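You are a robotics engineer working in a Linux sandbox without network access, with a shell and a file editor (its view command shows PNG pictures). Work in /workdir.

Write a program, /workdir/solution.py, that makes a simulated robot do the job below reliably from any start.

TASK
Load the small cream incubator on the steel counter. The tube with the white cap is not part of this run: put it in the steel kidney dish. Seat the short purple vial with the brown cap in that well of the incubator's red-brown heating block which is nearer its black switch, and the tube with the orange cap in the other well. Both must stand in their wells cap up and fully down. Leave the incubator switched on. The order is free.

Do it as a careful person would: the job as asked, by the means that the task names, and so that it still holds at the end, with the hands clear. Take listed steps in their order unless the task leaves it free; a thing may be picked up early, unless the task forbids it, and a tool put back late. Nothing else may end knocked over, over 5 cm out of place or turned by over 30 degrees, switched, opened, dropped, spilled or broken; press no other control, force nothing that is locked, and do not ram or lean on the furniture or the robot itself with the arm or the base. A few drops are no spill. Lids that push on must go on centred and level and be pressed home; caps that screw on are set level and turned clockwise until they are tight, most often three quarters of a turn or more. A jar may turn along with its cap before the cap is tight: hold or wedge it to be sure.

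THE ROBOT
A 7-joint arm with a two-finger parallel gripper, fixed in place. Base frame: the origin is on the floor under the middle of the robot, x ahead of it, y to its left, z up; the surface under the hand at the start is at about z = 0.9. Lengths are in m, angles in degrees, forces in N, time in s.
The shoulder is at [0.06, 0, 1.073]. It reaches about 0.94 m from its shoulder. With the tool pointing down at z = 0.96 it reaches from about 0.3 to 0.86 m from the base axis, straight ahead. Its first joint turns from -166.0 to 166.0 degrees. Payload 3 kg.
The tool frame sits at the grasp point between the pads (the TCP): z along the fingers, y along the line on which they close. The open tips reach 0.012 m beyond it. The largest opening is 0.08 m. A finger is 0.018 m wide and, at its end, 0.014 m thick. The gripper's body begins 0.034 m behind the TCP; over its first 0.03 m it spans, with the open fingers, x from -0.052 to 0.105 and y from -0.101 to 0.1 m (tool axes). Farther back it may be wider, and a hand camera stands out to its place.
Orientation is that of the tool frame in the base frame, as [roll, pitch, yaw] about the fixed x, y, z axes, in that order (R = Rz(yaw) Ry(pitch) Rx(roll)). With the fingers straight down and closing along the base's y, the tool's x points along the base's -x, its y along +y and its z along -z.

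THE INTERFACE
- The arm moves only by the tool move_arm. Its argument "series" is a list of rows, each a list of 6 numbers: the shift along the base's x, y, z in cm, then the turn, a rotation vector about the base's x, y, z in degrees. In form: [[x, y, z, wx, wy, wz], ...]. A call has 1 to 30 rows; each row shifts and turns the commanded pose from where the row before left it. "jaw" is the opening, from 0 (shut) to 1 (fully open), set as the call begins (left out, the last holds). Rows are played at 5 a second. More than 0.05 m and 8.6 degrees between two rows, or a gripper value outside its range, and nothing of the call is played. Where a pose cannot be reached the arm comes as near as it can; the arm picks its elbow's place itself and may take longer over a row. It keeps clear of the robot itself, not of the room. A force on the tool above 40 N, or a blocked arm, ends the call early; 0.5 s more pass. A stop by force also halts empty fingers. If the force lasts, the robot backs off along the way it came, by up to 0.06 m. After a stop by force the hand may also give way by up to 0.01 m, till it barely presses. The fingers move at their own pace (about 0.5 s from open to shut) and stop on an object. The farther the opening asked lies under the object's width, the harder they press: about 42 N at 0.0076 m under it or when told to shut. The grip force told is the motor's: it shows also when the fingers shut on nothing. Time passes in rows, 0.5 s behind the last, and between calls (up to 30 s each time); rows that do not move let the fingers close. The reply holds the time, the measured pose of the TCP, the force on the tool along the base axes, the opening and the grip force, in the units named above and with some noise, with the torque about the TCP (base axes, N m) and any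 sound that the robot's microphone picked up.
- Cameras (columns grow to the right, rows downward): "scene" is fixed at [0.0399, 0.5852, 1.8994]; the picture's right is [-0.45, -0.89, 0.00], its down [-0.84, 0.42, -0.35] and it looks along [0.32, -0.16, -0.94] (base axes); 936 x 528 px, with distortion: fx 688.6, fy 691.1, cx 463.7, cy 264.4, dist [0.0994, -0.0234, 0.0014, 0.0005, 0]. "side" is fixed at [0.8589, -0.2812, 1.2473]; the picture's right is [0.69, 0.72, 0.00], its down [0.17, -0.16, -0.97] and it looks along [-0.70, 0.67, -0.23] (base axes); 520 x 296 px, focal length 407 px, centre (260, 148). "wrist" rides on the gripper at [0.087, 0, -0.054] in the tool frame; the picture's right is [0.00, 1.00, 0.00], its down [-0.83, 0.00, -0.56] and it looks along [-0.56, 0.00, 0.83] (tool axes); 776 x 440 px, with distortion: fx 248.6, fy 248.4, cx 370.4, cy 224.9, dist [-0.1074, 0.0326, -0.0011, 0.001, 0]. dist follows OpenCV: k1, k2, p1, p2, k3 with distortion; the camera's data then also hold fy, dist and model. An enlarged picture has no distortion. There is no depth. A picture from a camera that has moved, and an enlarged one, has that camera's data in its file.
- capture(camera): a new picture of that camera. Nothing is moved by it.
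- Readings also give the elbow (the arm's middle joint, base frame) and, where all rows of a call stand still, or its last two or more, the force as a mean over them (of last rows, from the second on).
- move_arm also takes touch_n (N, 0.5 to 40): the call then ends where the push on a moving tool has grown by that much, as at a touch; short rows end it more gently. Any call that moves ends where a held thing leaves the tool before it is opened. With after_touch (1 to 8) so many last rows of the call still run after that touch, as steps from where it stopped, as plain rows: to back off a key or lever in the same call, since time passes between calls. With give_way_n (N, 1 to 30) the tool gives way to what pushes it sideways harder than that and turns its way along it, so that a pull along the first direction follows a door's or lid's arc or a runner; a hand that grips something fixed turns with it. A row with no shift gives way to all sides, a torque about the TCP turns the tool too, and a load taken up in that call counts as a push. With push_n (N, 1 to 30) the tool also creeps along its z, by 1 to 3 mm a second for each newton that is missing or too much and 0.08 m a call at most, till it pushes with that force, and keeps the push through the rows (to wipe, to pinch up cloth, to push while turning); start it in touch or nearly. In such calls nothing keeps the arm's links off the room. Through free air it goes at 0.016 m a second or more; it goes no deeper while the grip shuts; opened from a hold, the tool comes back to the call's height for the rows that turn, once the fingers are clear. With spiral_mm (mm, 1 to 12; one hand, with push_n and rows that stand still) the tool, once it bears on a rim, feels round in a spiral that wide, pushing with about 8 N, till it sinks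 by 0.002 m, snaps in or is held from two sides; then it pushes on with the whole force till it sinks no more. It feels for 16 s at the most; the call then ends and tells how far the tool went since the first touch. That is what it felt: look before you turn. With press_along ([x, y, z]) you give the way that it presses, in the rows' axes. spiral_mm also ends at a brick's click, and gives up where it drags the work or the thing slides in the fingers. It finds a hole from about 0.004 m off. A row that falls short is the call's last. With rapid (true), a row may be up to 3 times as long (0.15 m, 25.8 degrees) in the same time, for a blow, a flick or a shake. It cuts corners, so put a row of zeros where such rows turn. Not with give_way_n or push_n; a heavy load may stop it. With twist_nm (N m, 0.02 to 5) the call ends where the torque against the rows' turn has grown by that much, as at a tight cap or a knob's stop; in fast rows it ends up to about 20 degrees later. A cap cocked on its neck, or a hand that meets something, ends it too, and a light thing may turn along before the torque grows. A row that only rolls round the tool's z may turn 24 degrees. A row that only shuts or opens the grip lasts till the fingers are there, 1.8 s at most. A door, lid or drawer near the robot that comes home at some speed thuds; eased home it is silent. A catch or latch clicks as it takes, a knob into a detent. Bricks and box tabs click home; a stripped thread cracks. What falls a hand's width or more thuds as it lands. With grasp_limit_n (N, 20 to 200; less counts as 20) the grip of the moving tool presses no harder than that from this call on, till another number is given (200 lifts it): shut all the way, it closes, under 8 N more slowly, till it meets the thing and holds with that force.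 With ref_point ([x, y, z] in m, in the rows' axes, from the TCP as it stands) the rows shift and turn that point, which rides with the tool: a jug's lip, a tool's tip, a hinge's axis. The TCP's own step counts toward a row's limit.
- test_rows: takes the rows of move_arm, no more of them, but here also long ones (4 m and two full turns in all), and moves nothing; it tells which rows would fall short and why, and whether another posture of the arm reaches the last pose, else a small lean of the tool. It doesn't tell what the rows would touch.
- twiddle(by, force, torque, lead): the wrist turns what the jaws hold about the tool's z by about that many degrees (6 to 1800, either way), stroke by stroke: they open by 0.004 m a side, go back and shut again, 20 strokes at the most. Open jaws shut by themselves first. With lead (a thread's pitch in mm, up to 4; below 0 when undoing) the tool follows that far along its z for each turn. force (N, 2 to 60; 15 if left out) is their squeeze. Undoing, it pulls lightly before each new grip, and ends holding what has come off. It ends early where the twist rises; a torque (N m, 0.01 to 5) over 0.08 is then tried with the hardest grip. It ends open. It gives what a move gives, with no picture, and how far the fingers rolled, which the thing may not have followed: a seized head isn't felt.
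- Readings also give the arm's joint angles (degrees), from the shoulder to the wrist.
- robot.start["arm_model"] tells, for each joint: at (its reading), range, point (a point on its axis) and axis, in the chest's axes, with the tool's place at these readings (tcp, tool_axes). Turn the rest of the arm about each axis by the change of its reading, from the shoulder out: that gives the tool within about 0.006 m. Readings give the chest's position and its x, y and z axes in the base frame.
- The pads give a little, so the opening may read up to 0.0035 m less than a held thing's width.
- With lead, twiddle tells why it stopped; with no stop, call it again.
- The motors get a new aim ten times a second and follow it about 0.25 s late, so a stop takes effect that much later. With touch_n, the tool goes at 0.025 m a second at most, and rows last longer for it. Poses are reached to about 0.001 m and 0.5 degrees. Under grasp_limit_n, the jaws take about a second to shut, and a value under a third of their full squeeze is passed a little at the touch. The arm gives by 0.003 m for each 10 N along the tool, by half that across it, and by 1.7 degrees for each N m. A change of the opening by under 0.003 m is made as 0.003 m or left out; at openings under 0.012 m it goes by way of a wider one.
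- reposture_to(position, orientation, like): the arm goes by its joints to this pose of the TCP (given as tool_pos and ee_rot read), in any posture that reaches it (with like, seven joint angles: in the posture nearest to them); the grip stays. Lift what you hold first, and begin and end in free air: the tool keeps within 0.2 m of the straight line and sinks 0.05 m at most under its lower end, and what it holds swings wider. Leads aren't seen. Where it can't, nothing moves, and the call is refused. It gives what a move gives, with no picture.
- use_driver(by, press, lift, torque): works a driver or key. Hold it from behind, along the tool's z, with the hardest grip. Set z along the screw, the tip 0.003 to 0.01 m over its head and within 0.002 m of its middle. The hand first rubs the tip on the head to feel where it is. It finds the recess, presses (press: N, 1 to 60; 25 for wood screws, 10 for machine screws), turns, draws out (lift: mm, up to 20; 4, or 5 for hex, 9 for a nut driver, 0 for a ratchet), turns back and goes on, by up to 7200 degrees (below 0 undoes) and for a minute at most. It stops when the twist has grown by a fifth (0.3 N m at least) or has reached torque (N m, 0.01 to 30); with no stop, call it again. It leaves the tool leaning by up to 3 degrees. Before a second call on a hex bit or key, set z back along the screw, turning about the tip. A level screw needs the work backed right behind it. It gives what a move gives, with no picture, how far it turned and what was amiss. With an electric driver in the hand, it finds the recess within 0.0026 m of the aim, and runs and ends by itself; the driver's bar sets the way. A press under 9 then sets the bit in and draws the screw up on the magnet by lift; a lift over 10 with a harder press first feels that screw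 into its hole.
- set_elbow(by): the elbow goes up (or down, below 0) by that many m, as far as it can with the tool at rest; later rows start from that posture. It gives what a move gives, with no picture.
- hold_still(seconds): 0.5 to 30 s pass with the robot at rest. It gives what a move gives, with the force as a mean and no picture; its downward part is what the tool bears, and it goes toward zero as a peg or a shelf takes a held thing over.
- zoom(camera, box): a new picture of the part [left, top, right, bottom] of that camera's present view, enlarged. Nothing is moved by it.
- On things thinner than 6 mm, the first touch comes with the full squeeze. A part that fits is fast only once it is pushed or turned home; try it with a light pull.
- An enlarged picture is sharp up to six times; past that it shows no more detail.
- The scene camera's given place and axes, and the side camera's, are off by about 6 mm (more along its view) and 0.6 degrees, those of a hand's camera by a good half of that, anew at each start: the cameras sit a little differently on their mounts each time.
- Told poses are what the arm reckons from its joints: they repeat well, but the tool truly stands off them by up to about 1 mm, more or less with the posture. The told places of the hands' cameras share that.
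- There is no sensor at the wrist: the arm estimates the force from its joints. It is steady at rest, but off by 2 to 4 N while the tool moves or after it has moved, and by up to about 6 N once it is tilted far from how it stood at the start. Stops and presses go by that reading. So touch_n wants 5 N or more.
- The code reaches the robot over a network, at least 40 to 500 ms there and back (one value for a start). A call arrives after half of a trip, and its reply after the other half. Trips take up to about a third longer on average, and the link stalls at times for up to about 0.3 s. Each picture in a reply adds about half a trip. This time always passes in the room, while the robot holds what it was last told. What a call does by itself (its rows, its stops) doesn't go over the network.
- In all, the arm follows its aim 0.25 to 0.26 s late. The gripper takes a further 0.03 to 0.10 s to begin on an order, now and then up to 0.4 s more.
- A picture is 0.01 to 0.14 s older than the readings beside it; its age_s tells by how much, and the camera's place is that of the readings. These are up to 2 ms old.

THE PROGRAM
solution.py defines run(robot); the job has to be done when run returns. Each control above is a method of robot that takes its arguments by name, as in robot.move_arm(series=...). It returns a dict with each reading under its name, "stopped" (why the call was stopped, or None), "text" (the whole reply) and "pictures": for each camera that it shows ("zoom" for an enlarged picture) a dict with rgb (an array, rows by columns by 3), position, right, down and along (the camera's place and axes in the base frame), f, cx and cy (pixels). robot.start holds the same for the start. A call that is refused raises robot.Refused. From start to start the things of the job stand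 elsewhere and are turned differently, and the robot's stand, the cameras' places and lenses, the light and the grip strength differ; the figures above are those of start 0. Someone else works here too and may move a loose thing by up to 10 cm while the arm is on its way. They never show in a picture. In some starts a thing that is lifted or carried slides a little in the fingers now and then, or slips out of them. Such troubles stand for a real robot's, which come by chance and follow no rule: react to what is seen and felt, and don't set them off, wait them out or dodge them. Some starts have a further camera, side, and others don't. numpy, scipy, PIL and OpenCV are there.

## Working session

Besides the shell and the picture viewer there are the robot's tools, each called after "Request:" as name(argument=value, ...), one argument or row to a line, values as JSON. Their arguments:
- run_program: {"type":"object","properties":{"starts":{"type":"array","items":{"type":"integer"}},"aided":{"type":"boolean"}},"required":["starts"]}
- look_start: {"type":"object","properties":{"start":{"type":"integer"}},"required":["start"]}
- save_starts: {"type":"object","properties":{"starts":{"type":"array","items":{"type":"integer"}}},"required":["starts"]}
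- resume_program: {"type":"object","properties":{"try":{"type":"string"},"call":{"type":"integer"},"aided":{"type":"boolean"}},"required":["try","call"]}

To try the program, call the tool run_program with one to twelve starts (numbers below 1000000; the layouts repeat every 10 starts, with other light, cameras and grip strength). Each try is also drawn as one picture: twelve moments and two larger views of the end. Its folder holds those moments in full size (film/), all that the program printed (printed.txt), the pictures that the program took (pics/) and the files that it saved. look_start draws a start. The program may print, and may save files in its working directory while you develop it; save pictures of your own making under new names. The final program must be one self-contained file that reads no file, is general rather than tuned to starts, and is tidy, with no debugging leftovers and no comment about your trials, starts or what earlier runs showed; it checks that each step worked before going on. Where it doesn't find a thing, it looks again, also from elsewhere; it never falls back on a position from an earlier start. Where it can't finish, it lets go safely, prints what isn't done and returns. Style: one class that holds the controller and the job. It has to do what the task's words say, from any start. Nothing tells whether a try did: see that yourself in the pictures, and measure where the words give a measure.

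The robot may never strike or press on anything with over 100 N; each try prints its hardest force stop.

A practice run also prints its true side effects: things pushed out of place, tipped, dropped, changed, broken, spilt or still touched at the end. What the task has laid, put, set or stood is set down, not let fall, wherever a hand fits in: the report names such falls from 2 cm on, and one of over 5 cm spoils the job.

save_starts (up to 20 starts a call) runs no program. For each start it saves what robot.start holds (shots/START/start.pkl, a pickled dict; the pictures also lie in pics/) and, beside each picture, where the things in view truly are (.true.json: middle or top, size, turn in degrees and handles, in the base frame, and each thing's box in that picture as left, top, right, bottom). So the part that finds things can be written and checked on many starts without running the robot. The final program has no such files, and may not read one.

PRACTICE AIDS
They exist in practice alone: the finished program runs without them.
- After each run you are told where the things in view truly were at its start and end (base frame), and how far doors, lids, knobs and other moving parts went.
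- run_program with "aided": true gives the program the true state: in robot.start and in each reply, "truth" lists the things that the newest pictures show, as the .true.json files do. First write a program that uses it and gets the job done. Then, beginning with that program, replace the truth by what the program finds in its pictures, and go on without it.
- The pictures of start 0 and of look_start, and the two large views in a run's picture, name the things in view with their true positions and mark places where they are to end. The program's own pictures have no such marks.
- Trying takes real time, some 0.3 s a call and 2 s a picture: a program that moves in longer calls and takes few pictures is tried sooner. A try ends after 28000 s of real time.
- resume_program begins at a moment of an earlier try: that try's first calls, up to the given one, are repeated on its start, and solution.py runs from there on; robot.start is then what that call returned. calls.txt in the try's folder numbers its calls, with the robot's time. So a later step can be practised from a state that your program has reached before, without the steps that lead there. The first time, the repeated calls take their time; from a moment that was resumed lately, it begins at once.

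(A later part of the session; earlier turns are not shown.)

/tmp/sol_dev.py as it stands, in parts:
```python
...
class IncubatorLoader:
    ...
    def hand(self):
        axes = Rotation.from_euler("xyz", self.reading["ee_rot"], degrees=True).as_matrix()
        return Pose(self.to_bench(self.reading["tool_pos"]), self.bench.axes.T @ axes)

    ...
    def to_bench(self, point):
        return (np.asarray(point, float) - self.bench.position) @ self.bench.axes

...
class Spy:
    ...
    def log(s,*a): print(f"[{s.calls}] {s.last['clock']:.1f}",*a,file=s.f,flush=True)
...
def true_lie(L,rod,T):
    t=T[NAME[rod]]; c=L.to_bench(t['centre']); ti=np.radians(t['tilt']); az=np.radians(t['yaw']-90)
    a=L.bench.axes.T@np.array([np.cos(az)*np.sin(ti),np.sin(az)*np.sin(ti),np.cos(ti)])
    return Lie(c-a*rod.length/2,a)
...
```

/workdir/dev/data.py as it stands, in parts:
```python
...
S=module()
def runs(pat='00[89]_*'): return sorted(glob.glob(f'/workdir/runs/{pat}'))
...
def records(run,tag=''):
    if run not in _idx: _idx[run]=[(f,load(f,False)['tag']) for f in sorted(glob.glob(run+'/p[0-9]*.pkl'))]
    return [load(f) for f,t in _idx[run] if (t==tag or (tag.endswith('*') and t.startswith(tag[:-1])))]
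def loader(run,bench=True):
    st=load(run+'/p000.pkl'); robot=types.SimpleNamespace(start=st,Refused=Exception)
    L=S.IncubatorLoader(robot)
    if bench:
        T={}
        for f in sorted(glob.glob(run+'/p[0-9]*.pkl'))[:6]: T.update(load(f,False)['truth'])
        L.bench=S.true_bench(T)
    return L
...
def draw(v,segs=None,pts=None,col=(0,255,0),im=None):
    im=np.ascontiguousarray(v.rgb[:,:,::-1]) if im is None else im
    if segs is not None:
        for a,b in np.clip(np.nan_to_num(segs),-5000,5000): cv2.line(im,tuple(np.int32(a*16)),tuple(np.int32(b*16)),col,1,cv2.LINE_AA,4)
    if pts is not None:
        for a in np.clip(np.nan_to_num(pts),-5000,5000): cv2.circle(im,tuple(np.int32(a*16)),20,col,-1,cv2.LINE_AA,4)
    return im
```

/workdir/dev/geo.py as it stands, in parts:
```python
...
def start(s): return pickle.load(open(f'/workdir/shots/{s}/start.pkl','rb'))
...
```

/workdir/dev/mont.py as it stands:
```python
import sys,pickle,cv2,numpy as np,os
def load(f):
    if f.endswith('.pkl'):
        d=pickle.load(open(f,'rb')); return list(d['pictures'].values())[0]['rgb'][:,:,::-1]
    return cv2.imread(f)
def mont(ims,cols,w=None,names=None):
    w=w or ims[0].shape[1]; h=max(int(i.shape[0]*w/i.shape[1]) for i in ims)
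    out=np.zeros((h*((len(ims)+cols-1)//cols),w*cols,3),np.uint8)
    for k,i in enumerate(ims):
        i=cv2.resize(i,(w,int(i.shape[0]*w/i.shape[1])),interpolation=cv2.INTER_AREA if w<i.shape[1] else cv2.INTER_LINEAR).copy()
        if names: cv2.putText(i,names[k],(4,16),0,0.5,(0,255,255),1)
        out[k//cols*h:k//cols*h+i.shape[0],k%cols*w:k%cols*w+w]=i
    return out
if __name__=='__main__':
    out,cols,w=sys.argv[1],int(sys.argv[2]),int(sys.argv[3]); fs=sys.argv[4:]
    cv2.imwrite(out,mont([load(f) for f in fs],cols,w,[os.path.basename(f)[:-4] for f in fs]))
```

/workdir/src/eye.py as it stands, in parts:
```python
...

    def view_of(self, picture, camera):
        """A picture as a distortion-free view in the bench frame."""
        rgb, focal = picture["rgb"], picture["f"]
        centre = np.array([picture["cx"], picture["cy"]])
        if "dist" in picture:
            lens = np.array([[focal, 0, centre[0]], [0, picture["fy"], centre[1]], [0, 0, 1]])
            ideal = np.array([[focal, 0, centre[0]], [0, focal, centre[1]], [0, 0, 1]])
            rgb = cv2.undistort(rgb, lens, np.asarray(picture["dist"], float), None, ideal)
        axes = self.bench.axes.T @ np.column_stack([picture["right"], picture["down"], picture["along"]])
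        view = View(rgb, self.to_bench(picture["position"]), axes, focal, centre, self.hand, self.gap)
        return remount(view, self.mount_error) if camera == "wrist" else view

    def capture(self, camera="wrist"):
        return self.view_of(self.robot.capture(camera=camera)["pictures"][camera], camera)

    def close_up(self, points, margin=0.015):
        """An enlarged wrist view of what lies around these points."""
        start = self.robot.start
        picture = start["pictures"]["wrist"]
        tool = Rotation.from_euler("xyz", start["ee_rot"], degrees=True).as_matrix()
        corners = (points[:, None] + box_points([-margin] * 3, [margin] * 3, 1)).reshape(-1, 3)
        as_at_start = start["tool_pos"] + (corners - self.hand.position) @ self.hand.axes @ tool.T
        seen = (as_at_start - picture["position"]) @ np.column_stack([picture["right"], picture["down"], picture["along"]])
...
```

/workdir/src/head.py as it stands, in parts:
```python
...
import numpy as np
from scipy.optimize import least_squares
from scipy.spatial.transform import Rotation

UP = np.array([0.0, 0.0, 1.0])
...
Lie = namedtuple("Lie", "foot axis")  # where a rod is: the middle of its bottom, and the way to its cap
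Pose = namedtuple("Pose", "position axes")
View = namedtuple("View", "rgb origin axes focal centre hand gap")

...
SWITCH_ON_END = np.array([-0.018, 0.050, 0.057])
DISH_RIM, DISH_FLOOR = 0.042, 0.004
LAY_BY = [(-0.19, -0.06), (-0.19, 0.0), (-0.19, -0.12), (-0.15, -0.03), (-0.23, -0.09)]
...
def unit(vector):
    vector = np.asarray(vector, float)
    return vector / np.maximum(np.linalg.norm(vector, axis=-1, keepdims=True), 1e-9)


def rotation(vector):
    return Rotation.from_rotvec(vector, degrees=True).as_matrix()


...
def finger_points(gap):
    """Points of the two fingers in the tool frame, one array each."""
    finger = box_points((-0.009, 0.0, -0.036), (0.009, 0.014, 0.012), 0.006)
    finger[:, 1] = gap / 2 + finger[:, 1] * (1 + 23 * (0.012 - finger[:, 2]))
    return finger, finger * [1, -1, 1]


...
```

View /workdir/v/a.png

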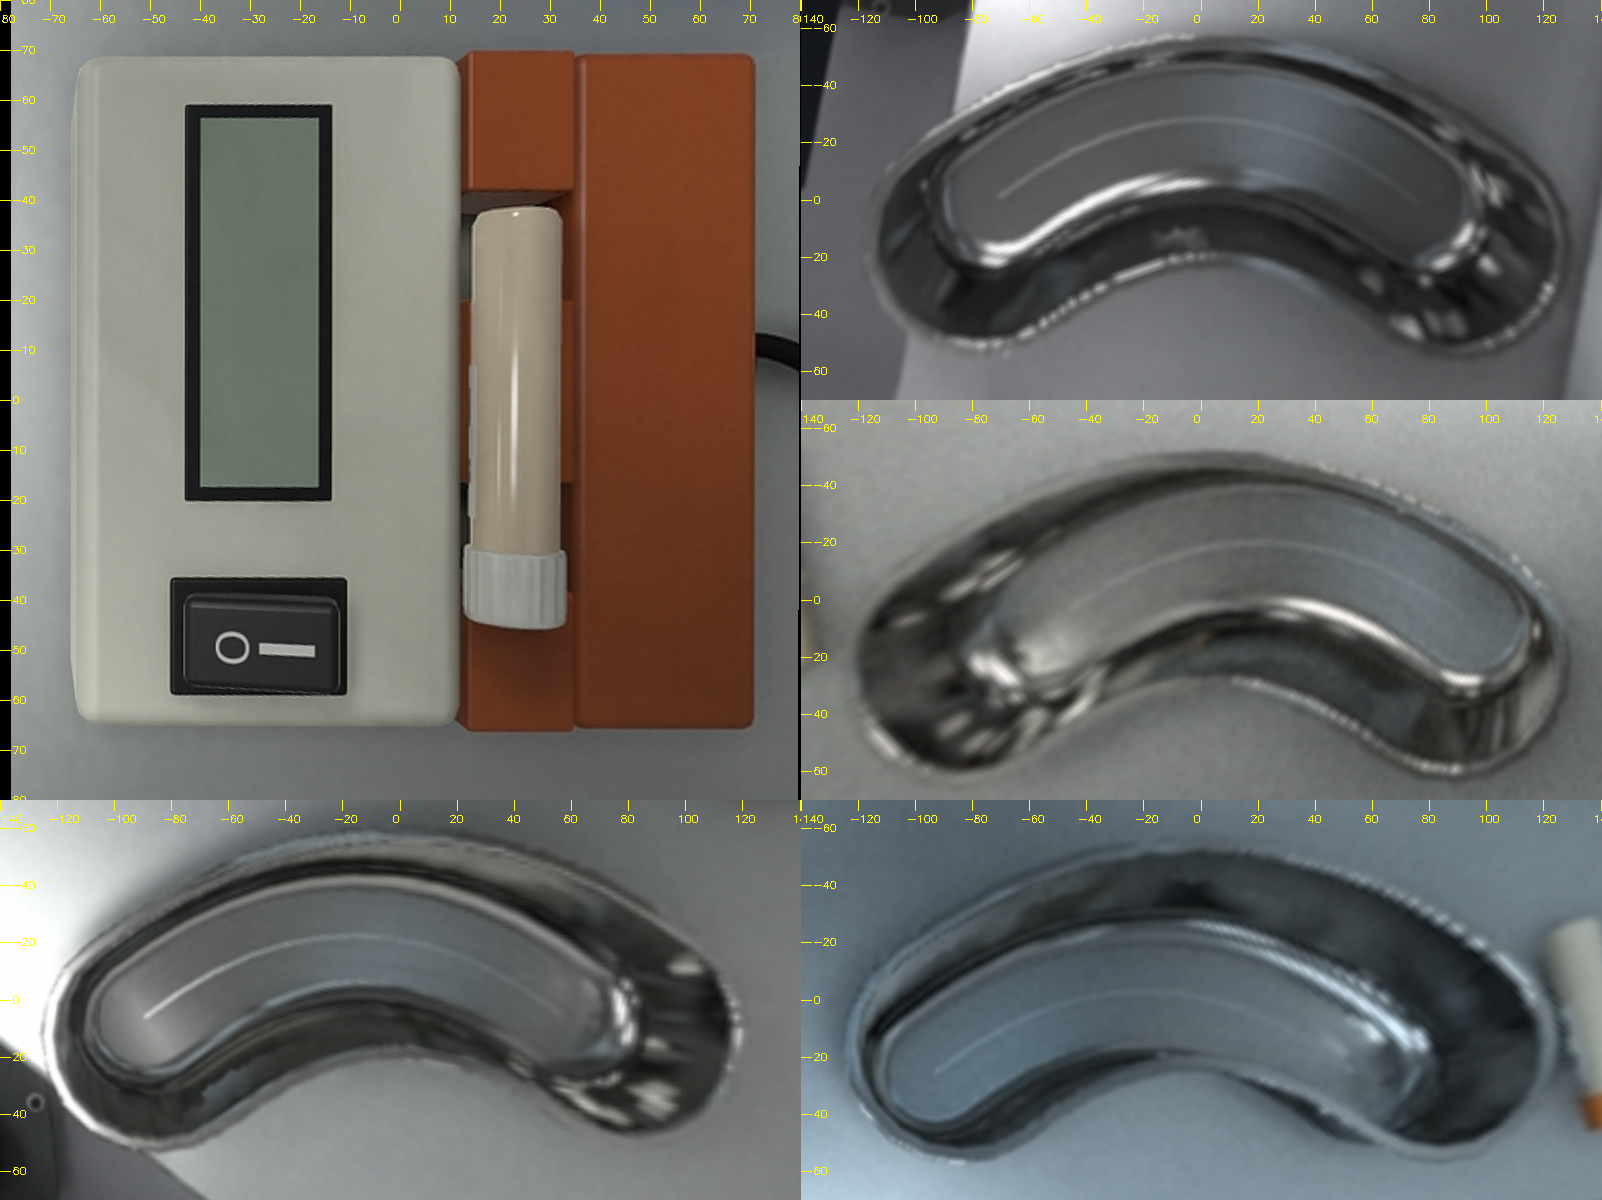

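```bash
cd /workdir; python - <<'E'
import re
s=open('src/head.py').read()
s=s.replace('View = namedtuple("View", "rgb origin axes focal centre hand gap")','View = namedtuple("View", "colour origin axes focal centre")  # colour: see colour_of; NaN where the fingers are')
s=s.replace("from scipy.optimize import least_squares\n","")
open('src/head.py','w').write(s)
E
cat > src/geo_fn.py <<'E'

def colour_of(rgb):
    """Brightness, red over green and green over blue, as logarithms: shade leaves the last two alone."""
    red, green, blue = np.moveaxis(np.log(np.float32(rgb) + 6), -1, 0)
    return np.stack([(red + green + blue) / 3, red - green, green - blue], -1)


def remount(view, error):
    """A view as it is when the camera sits off its told place by this shift and turn."""
    return view._replace(origin=view.origin + view.axes @ error[:3], axes=view.axes @ rotation(error[3:]))


def project(view, points):
    seen = (points - view.origin) @ view.axes
    return view.centre + view.focal * seen[..., :2] / np.maximum(seen[..., 2:], 1e-3)


def sample(image, pixels):
    """An image's values at an array of pixel positions; NaN outside it."""
    flat = np.float32(pixels).reshape(-1, 2)
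    padded = np.resize(flat, (len(flat) // 1000 + 1, 1000, 2))
    values = cv2.remap(image, padded, None, cv2.INTER_LINEAR, borderValue=[np.nan] * 4)
    return values.reshape(-1, *image.shape[2:])[:len(flat)].reshape(*pixels.shape[:-1], *image.shape[2:])


def level_grid(centre, reach, cell):
    """A square grid of points at the centre's height; columns run along x, rows along y."""
    ticks = np.arange(-round(reach / cell), round(reach / cell) + 1) * cell
    return centre + np.stack([*np.meshgrid(ticks, ticks), np.zeros((len(ticks),) * 2)], -1)


def placed(points, x, y, yaw):
    return points @ rotation(yaw * UP).T + [x, y, 0]


def segments(corners, step=0.005):
    """A chain of points, cut into short segments."""
    chain = np.vstack([np.linspace(a, b, int(np.linalg.norm(b - a) / step) + 2)[:-1]
                       for a, b in zip(corners, corners[1:])] + [corners[-1]])
    return np.stack([chain[:-1], chain[1:]], 1)


def find_edges(view, outline, reach, darker):
    """Look across each segment of an outline for a step in colour.

    Gives the steps' pixels, the segments' normals in metres per pixel, and the steps' strengths (NaN if hidden).
    """
    ends = project(view, outline)
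    tangent = unit(ends[:, 1] - ends[:, 0])
    normal = np.c_[-tangent[:, 1], tangent[:, 0]]
    scale = view.focal / np.maximum((outline.mean(1) - view.origin) @ view.axes[:, 2], 0.01)
    shares = np.linspace(-1, 1, 41)
    offsets = shares * (reach * scale)[:, None]
    width = np.maximum(1.0, scale * max(0.0002, reach / 12))[:, None]
    base = ends[:, :1] + np.linspace(0.05, 0.95, 10)[:, None] * (ends[:, 1:] - ends[:, :1])
    sides = [sample(view.colour, base[:, None] + (offsets + side * width)[..., None, None] * normal[:, None, None]).mean(2)
             for side in (1, -1)]
    step = sides[0] - sides[1]
    strength = np.maximum(-step[..., 0], 0) if darker else np.linalg.norm(step * [1, 2, 2], axis=-1)
    best = np.argmax(np.nan_to_num(strength) * np.exp(-shares ** 2), axis=1)
    rows = np.arange(len(best))
    found = np.where(np.isnan(strength[:, 20]), np.nan, strength[rows, best])
    return ends.mean(1) + offsets[rows, best, None] * normal, normal / scale[:, None], found


def fit(outline, guess, spread, views, reaches, darker=False, with_mount=False):
    """Fit a model to the edges in some views; give its parameters and the share of its visible outline that was met.

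    outline(parameters, view) gives the model's edges as segments. Each parameter is held to its guess
    by its spread. With a mount, the last six parameters are the camera's mounting error.
    """
    def seen(parameters, view):
        view = remount(view, parameters[-6:]) if with_mount else view
        return view, outline(parameters, view)

    def misses(parameters):
        middles = np.vstack([project(*seen(parameters, view)).mean(1) for view in views])
        return np.sum((middles - pixels) * normals, axis=1)

    guess, spread = np.asarray(guess, float), np.asarray(spread, float)
    parameters = guess.copy()
    for reach in reaches:
        found = [find_edges(*seen(parameters, view), reach, darker) for view in views]
        pixels, normals, strength = (np.concatenate(part) for part in zip(*found))
        trust = np.nan_to_num(strength ** 2 / (strength ** 2 + 0.06 ** 2))
        slopes = np.column_stack([100 * (misses(parameters + 0.01 * step) - misses(parameters)) for step in np.diag(spread)])
        for _ in range(4):
            miss = misses(parameters)
            weighted = slopes.T * trust / (miss ** 2 + (reach / 4) ** 2)
            parameters = parameters - spread * np.linalg.solve(
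                weighted @ slopes + np.eye(len(guess)), weighted @ miss + (parameters - guess) / spread)
    visible = ~np.isnan(strength)
    met = trust * (np.abs(misses(parameters)) < reaches[-1] / 3)
    return parameters, met.sum() / max(visible.sum(), 0.4 * len(visible))


def rectangle(x0, x1, y0, y1, z):
    return np.array([[x0, y0, z], [x0, y1, z], [x1, y1, z], [x1, y0, z], [x0, y0, z]])


def dish_rim(dish):
    t = np.radians(np.arange(0, 360, 6))
    shape = np.c_[0.125 * np.cos(t), 0.045 * np.sin(t) - 0.016 + 0.035 * np.cos(t) ** 2, np.full(len(t), DISH_RIM)]
    return shape @ rotation(dish[2] * UP).T + [*dish[:2], 0]


def dish_channel(dish):
    return rotation(dish[2] * UP) @ [0, -0.016, 0] + [*dish[:2], 0]

E
python - <<'E'
s=open('/workdir/src/eye.py').read()
a=s.index('    def view_of'); b=s.index('    def capture')
s=s[:a]+'''    def view_of(self, picture, camera):
        """A picture as a view in the bench frame, without distortion, colour cast or fingers."""
        colour, focal = colour_of(picture["rgb"]), picture["f"]
        if camera not in self.tints:
            self.tints[camera] = np.median(colour.reshape(-1, 3), axis=0) * np.float32([0, 1, 1])
        colour -= self.tints[camera]
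        centre = np.array([picture["cx"], picture["cy"]])
        if "dist" in picture:
            lens = np.array([[focal, 0, centre[0]], [0, picture["fy"], centre[1]], [0, 0, 1]])
            ideal = np.array([[focal, 0, centre[0]], [0, focal, centre[1]], [0, 0, 1]])
            colour = sample(colour, cv2.initUndistortRectifyMap(
                lens, np.asarray(picture["dist"], float), None, ideal, colour.shape[1::-1], cv2.CV_32FC2)[0])
        axes = self.bench.axes.T @ np.column_stack([picture["right"], picture["down"], picture["along"]])
        view = View(colour, self.to_bench(picture["position"]), axes, focal, centre)
        if camera == "wrist":
            view = remount(view, self.mount_error)
            for finger in finger_points(self.gap + 0.003):
                pixels = project(view, self.hand.position + finger @ self.hand.axes.T)
                cv2.fillConvexPoly(colour, cv2.convexHull(np.int32(pixels)), [np.nan] * 3)
        return view

'''+s[b:]
open('/workdir/src/eye.py','w').write(s)
s=open('/workdir/dev/data.py').read()
s=s.replace("im=np.ascontiguousarray(v.rgb[:,:,::-1]) if im is None else im","im=bgr(v.colour) if im is None else im")
s+='''
def bgr(c):
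    c=np.nan_to_num(c); g=c[...,0]-(c[...,1]-c[...,2])/3
    return np.ascontiguousarray(np.uint8(np.clip(np.exp(np.stack([g-c[...,2],g,g+c[...,1]],-1))-6,0,255)))
'''
open('/workdir/dev/data.py','w').write(s)
E
cat > dev/c1.py <<'E'
from data import *
# per-run mount + display pose; look at what the display's true place is on average
def disp(hx,hy,w):
    return np.vstack([S.segments(S.rectangle(-hx,hx,-hy,hy,0)[::-1]),S.segments(S.rectangle(-hx+w,hx-w,-hy+w,hy-w,0))])
res=[]
for r in runs():
    L=loader(r); L.view_of(L.robot.start['pictures']['wrist'],'wrist'); vs=[view(L,d) for d in records(r,'incz')]
    base=disp(.0146,.0395,.0028)
    def outl(p,v): return S.placed(base*[1+p[4],1+p[5],1],p[0],p[1],p[3])+[0,0,p[2]]
    g=[-.03,-.018,.049,0,0,0]+[0]*6; sp=[.01,.01,.005,2,.03,.03]+[.0035]*3+[.35]*3
    p,q=S.fit(outl,g,sp,vs,[.012,.008,.006,.004,.003,.002,.001,.001],darker=True,with_mount=True)
    print(r[-8:],p[:3]*1000,p[3].round(2),(p[4:6]*100),p[6:9]*1000,p[9:],round(q,2)); res.append(p)
    if r==runs()[1]: cv2.imwrite('v/a.png',mont([draw(v,S.project(S.remount(v,p[-6:]),outl(p,v))) for v in vs],2))
res=np.array(res); print(res.mean(0)[:6]*[1000,1000,1000,1,100,100],res.std(0)[:6]*[1000,1000,1000,1,100,100])
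E
python dev/c1.py
```

```text
8_start9 [-33.22 -18.47  50.79] 0.33 [-14.52  -2.58] [ 3.29  2.4  -5.01] [-0.09 -0.11 -0.24] 0.52
_start20 [-33.42 -18.02  50.17] -0.14 [-15.9   -4.11] [1.02 2.11 1.54] [0.31 0.32 0.02] 0.54
_start21 [-32.25 -17.25  49.34] 0.45 [-6.91 -3.67] [ 2.69 -0.54 -2.5 ] [ 0.2  -0.14 -0.57] 0.64
_start22 [-34.1  -17.71  48.75] -0.17 [-16.03  -4.26] [ 3.69 -0.6  -0.78] [0.39 0.37 0.43] 0.52
_start23 [-32.78 -19.24  49.16] 0.2 [-16.73  -4.07] [ 3.18  0.48 -4.23] [-0.03 -0.06 -0.36] 0.53
_start24 [-33.34 -17.43  50.99] -0.39 [-14.18  -2.13] [5.11 3.38 2.38] [ 1.   -0.17  0.03] 0.53
_start25 [-33.51 -19.32  49.35] 0.26 [-13.29  -1.85] [ 0.45 -2.74  4.8 ] [ 0.09  0.01 -0.13] 0.53
_start26 [-33.65 -18.15  49.97] -0.08 [-15.29  -2.73] [1.22 1.26 0.5 ] [ 0.23 -0.01  0.3 ] 0.53
_start27 [-33.98 -18.84  50.11] -0.15 [-14.52  -2.52] [ 1.25  0.09 -2.5 ] [ 0.16 -0.19  0.19] 0.52
_start28 [-33.81 -18.67  50.88] -0.64 [-14.62  -2.51] [ 3.51  2.42 -5.41] [ 0.29 -0.21  0.11] 0.53
[-33.41 -18.31  49.95  -0.03 -14.2   -3.04] [0.53 0.69 0.75 0.32 2.61 0.85]
```

```bash
cd /workdir; sed -i 's/S.rectangle(-hx,hx,-hy,hy,0)\[::-1\]),S.segments(S.rectangle(-hx+w,hx-w,-hy+w,hy-w,0))/S.rectangle(-hx,hx,-hy,hy,0)),S.segments(S.rectangle(-hx+w,hx-w,-hy+w,hy-w,0)[::-1])/; s/g=\[-.03,-.018,.049/g=[-.0335,-.018,.049/' dev/c1.py; python dev/c1.py
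```

```text
8_start9 [-32.71 -18.03  49.91] 0.11 [2.7  2.77] [ 3.9   1.13 -1.68] [-0.18 -0.34 -0.05] 0.83
_start20 [-32.7  -17.56  49.35] -0.27 [0.06 0.27] [1.24 0.25 5.93] [0.12 0.23 0.15] 0.9
_start21 [-32.86 -17.7   48.74] -0.25 [1.89 1.66] [ 2.11 -1.3  -5.15] [ 0.3  -0.11  0.23] 0.92
_start22 [-33.4  -17.29  48.11] -0.33 [-0.13  0.07] [ 3.95 -2.13  3.52] [0.25 0.25 0.56] 0.82
_start23 [-32.37 -19.    48.57] 0.22 [1.88 1.94] [ 3.42 -0.73 -1.78] [-0.19 -0.13 -0.38] 0.92
_start24 [-32.26 -16.65  50.16] -0.67 [0.75 1.28] [5.18 0.72 9.09] [ 0.76 -0.28  0.29] 0.85
_start25 [-32.96 -18.91  48.59] 0.0 [2.   2.65] [ 0.89 -3.85  8.4 ] [-0.   -0.15  0.01] 0.75
_start26 [-33.04 -17.72  49.49] -0.33 [2.2  2.27] [ 2.   -0.37  4.46] [ 0.06 -0.27  0.45] 0.9
_start27 [-33.27 -18.41  49.33] -0.24 [2.1  2.12] [ 1.51 -1.58  1.78] [-0.   -0.29  0.29] 0.9
_start28 [-33.08 -17.95  50.14] -1.03 [1.82 1.9 ] [ 3.99  0.37 -0.3 ] [ 0.09 -0.45  0.5 ] 0.91
[-32.86 -17.92  49.24  -0.28   1.53   1.69] [0.35 0.68 0.68 0.35 0.91 0.87]
```

View /workdir/v/a.png

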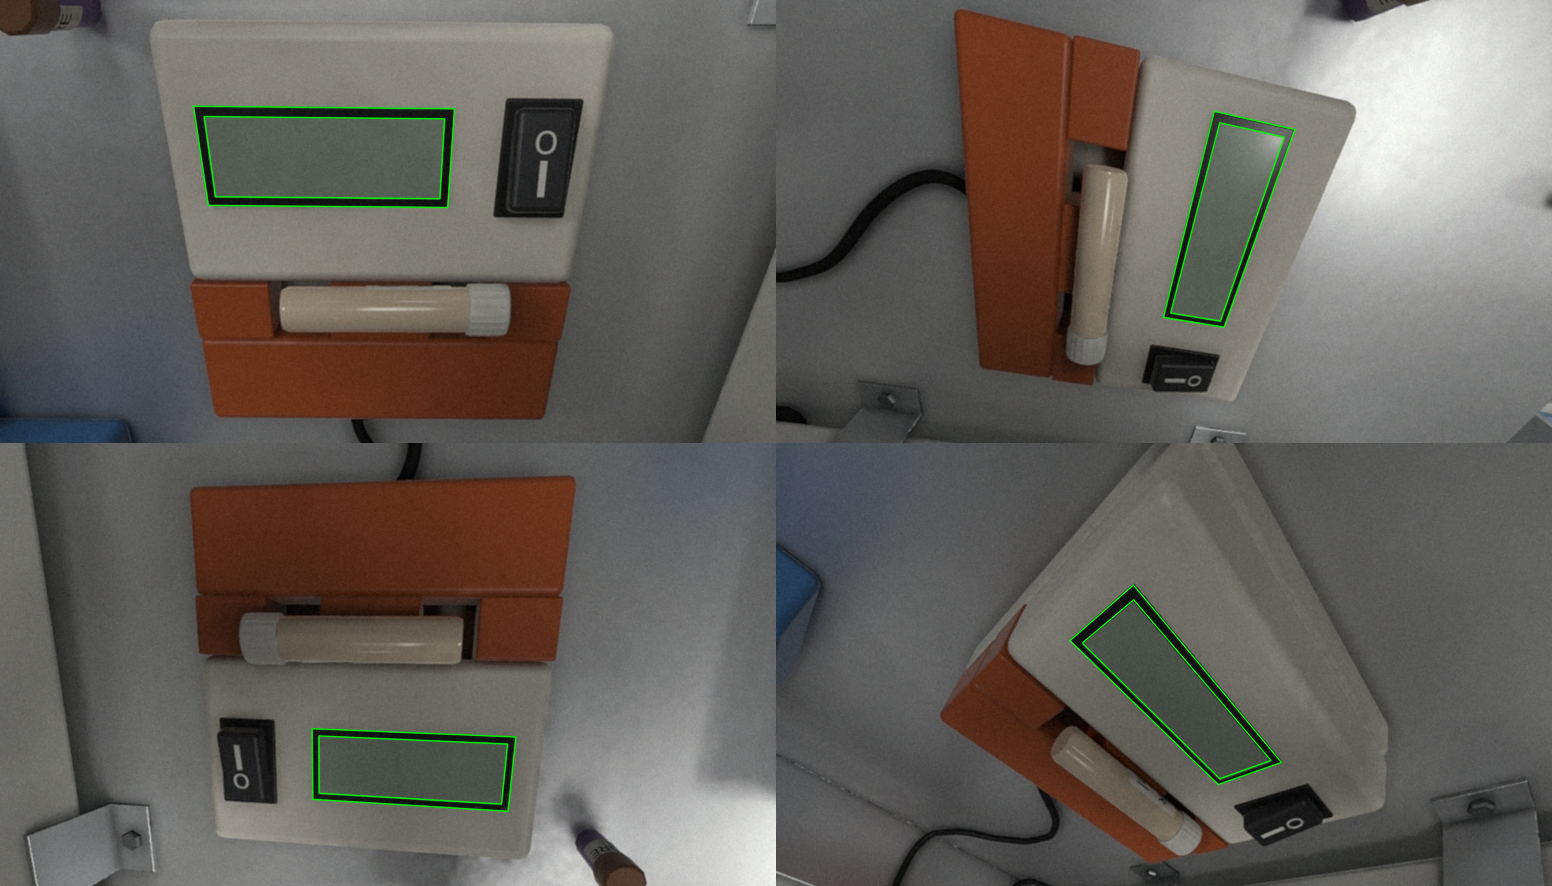

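```bash
cd /workdir; cat >> src/geo_fn.py <<'E'

def display_outline(parameters, _view=None):
    """Both edges of the display's black frame, each running with the black on the same side."""
    x, y, z, yaw = parameters[:4]
    outer = rectangle(*DISPLAY)
    inner = rectangle(*(DISPLAY + np.array([1, -1, 1, -1, 0]) * DISPLAY_FRAME))[::-1]
    return placed(np.vstack([segments(outer), segments(inner)]), x, y, yaw) + z * UP


def rod_outline(rod, lie, eye):
    """A rod's sides, its two ends and the rim of its cap, as they stand out from this eye."""
    foot, axis = lie
    neck = rod.length - rod.cap_length
    height = (eye - foot) @ axis
    near = unit(eye - foot - height * axis)
    side = np.cross(axis, near)
    distance = max((eye - foot) @ near, 0.02)

    def ring(station, radius, angles):
        angles = np.radians(angles)[:, None]
        return foot + station * axis + radius * (np.cos(angles) * near + np.sin(angles) * side)

    chains = []
    for sign in (1, -1):
        for start, end, radius in ((0.002, neck - 0.002, rod.radius), (neck + 0.001, rod.length - 0.001, rod.cap_radius)):
            angle = sign * np.degrees(np.arccos([radius / distance]))
            chains.append(np.linspace(ring(start, radius, angle)[0], ring(end, radius, angle)[0], int((end - start) / 0.004) + 2))
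    arc = np.linspace(-50, 50, 5)
    for station, radius, turned in ((0, rod.radius - BEVEL, height < 0), (neck, rod.cap_radius, False),
                                    (rod.length, rod.cap_radius - BEVEL, height > rod.length)):
        chains.append(ring(station, radius, arc + 180 * turned))
    return np.vstack([np.stack([chain[:-1], chain[1:]], 1) for chain in chains])

E
python - <<'E'
s=open('/workdir/src/head.py').read()
s=s.replace("DISH_RIM, DISH_FLOOR","DISPLAY, DISPLAY_FRAME = np.array([-0.0477, -0.0181, -0.0581, 0.0223, 0.0492]), 0.0029\nBEVEL = 0.0005\nDISH_RIM, DISH_FLOOR",1)
open('/workdir/src/head.py','w').write(s)
E
cat >> dev/data.py <<'E'
_cal={}
def calibrated(r,sub=(0,1,2,3)):
    L=loader(r); L.view_of(L.robot.start['pictures']['wrist'],'wrist'); vs=[view(L,d) for d in records(r,'incz')]
    p,q=S.fit(S.display_outline,[0]*10,[.01,.01,.004,2]+[.0035]*3+[.35]*3,[vs[i] for i in sub],[.012,.008,.006,.004,.003,.002,.001,.001],darker=True,with_mount=True)
    L.mount_error=p[4:]; L.p=p; L.q=q; return L
E
cat > dev/c2.py <<'E'
from data import *
for sub in ((0,1,2,3),(0,1,2),(0,2),(0,1),(1,2,3)):
    P=np.array([calibrated(r,sub).p for r in runs()])
    if len(sub)==4: P0=P; print(P*([1000]*3+[1]+[1000]*3+[1]*3))
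    print(sub,P.mean(0)[:4]*[1000,1000,1000,1],P.std(0)[:4]*[1000,1000,1000,1],'mount diff',np.sqrt(((P-P0)**2).mean(0))[4:]*([1000]*3+[1]*3))
# rod dims
for rod,tag in ((S.WHITE,'spot counterweight tube'),(S.VIAL,'spot spore test vial'),(S.ORANGE,'spot cell fluid tube')):
    out=[];ims=[]
    for r in runs():
        L=calibrated(r); d=records(r,tag)[0]; v=view(L,d); l=S.true_lie(L,rod,d['truth'])
        if r==runs()[5] or r==runs()[6]:
            if rod is S.WHITE: continue
        def outl(p,v):
            rr=rod._replace(length=rod.length+p[3],radius=rod.radius+p[4],cap_radius=rod.cap_radius+p[5],cap_length=rod.cap_length+p[6])
            ax=S.rotation(p[2]*S.UP)@l.axis; c=l.foot+l.axis*rod.length/2+[p[0],p[1],0]
            foot=c-ax*rr.length/2 if rod is not S.VIAL else l.foot+[p[0],p[1],0]
            return S.rod_outline(rr,S.Lie(foot,ax),v.origin)
        p,q=S.fit(outl,[0]*7,[.003,.003,3,.001,.0007,.0007,.002],[v],[.004,.003,.002,.0015,.001,.001])
        out.append([*p,q]); ims.append(draw(v,S.project(v,outl(p,v))))
    out=np.array(out)*[1000,1000,1,1000,1000,1000,1000,1]; print(rod.name); print(out.mean(0),out.std(0),out[:,-1])
    cv2.imwrite(f'v/{rod.cap}.png',mont(ims[:2],2))
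cv2.imwrite('v/a.png',np.vstack([cv2.imread(f'v/{c}.png') for c in ('white','brown','orange')]))
E
python dev/c2.py
```

```text
[[ 0.51  0.15  0.64 -0.02  3.97  0.38  0.37 -0.24 -0.38  0.05]
 [-0.14 -0.09  0.24 -0.38  1.16  1.38  3.44  0.23  0.21  0.23]
 [ 0.14  0.07 -0.37 -0.21  2.3  -1.48 -5.06  0.25 -0.14  0.17]
 [-0.94  0.11 -1.   -0.46  4.05 -0.69  0.49  0.42  0.2   0.65]
 [ 0.59 -0.91 -0.7   0.21  3.47 -1.15 -1.15 -0.26 -0.14 -0.39]
 [ 0.7   0.76  0.95 -0.67  5.13  1.03  8.23  0.78 -0.26  0.28]
 [ 0.19 -0.85 -0.7   0.    0.99 -4.27  9.77 -0.03 -0.16 -0.01]
 [ 0.19  0.15  0.11 -0.44  2.04 -1.1   5.75 -0.05 -0.3   0.56]
 [-0.11 -0.5   0.06 -0.31  1.46 -2.03  2.78 -0.06 -0.28  0.37]
 [ 0.23 -0.56  0.84 -1.08  3.97  0.07  0.19  0.03 -0.45  0.56]]
(0, 1, 2, 3) [ 0.14 -0.17  0.01 -0.34] [0.44 0.5  0.65 0.35] mount diff [0. 0. 0. 0. 0. 0.]
(0, 1, 2) [ 0.17 -0.16 -0.3  -0.01] [0.46 0.46 0.72 0.19] mount diff [0.57 0.44 0.59 0.07 0.23 0.39]
(0, 2) [-0.11 -0.29  1.52 -0.03] [0.56 0.52 2.31 0.18] mount diff [1.11 1.11 2.7  0.26 0.32 0.37]
(0, 1) [ 0.29 -0.16  1.51 -0.  ] [0.49 0.48 2.22 0.2 ] mount diff [0.79 1.3  2.41 0.36 0.28 0.38]
(1, 2, 3) [ 0.23 -0.17 -0.16 -0.32] [0.57 0.56 0.64 0.35] mount diff [0.67 0.36 0.4  0.15 0.19 0.05]Traceback (most recent call last):
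  File "/workdir/dev/c2.py", line 18, in <module>
    p,q=S.fit(outl,[0]*7,[.003,.003,3,.001,.0007,.0007,.002],[v],[.004,.003,.002,.0015,.001,.001])
        ~~~~~^^^^^^^^^^^^^^^^^^^^^^^^^^^^^^^^^^^^^^^^^^^^^^^^^^^^^^^^^^^^^^^^^^^^^^^^^^^^^^^^^^^^^
  File "/tmp/sol_dev.py", line 186, in fit
    slopes = np.column_stack([100 * (misses(parameters + 0.01 * step) - misses(parameters)) for step in np.diag(spread)])
                                     ~~~~~~^^^^^^^^^^^^^^^^^^^^^^^^^^
  File "/tmp/sol_dev.py", line 178, in misses
    return np.sum((middles - pixels) * normals, axis=1)
                   ~~~~~~~~^~~~~~~~
ValueError: operands could not be broadcast together with shapes (52,2) (50,2) 
```

View /workdir/v/a.png

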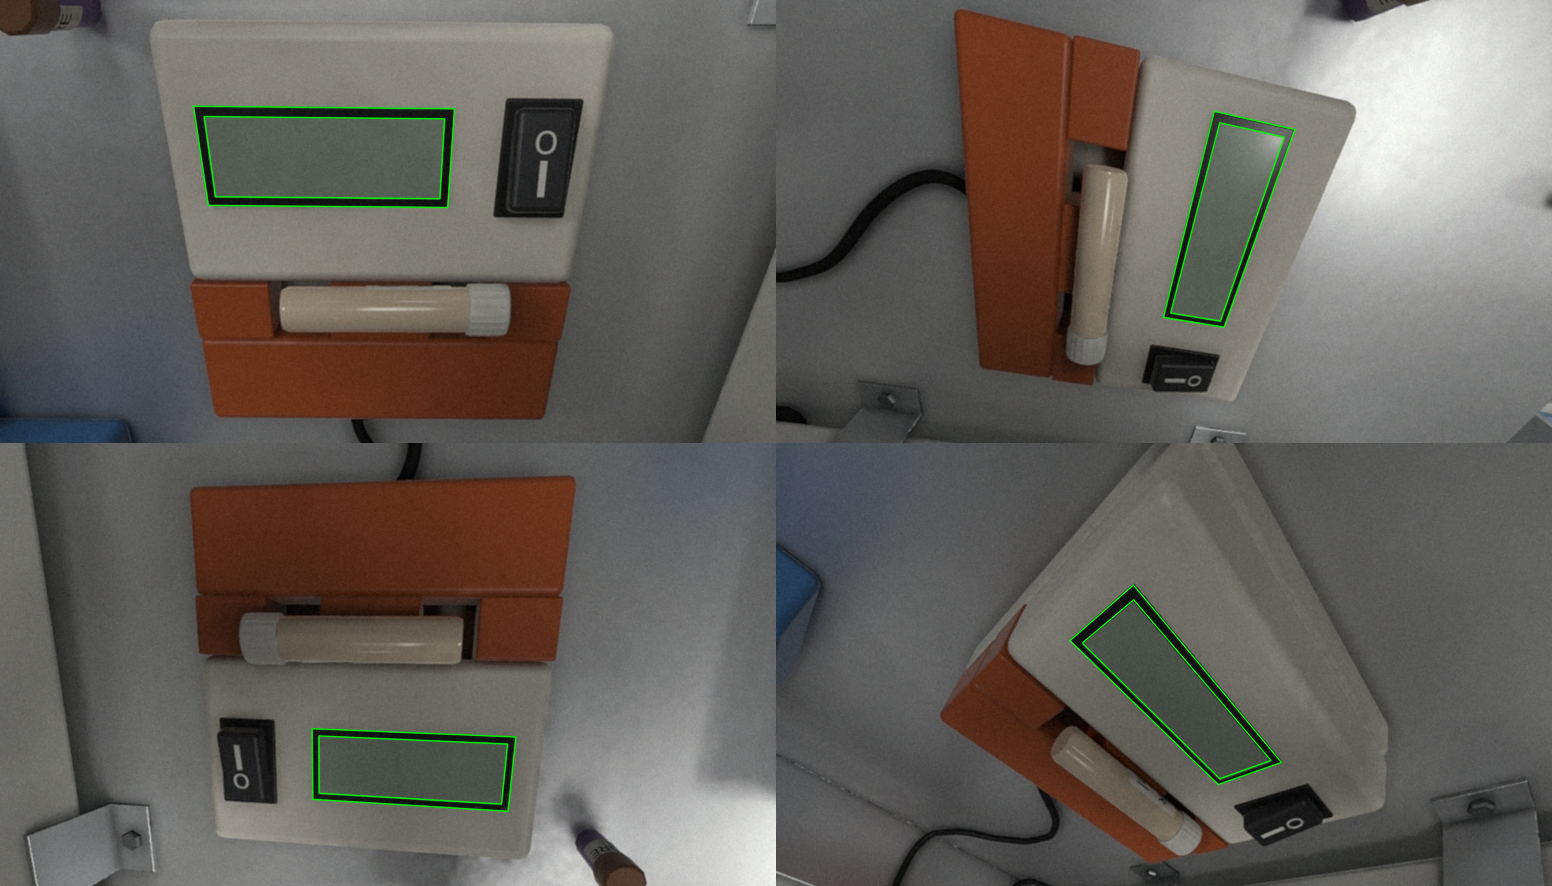

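```bash
cd /workdir; python - <<'E'
s=open('/workdir/src/geo_fn.py').read()
s=s.replace("""        for start, end, radius in ((0.002, neck - 0.002, rod.radius), (neck + 0.001, rod.length - 0.001, rod.cap_radius)):
            angle = sign * np.degrees(np.arccos([radius / distance]))
            chains.append(np.linspace(ring(start, radius, angle)[0], ring(end, radius, angle)[0], int((end - start) / 0.004) + 2))
""","""        for start, end, radius, count in ((0, neck, rod.radius, 13), (neck, rod.length, rod.cap_radius, 4)):
            angle = sign * np.degrees(np.arccos([radius / distance]))
            chains.append(np.linspace(ring(start + 0.0015, radius, angle)[0], ring(end - 0.0015, radius, angle)[0], count))
""")
open('/workdir/src/geo_fn.py','w').write(s)
E
sed -i 's/^for sub in .*/for sub in ():/' dev/c2.py; python dev/c2.py
```

```text
tube with the white cap
[ 0.01 -0.39 -0.09 -0.46  0.1   0.59  0.87  0.96] [0.42 0.93 0.36 0.6  0.08 0.1  0.63 0.01] [0.97 0.96 0.96 0.95 0.98 0.98 0.94 0.95]
purple vial
[ 0.08 -0.51 -0.   -0.49  0.11  0.03 -0.8   0.82] [0.43 1.03 0.   0.24 0.14 0.13 0.68 0.04] [0.79 0.86 0.75 0.78 0.85 0.79 0.83 0.84 0.83 0.91]
tube with the orange cap
[ 0.57  0.07 -0.35 -0.5  -0.13  0.23 -0.1   0.85] [0.74 0.89 0.28 0.26 0.1  0.33 0.07 0.07] [0.92 0.82 0.91 0.75 0.79 0.93 0.8  0.95 0.89 0.79]
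```

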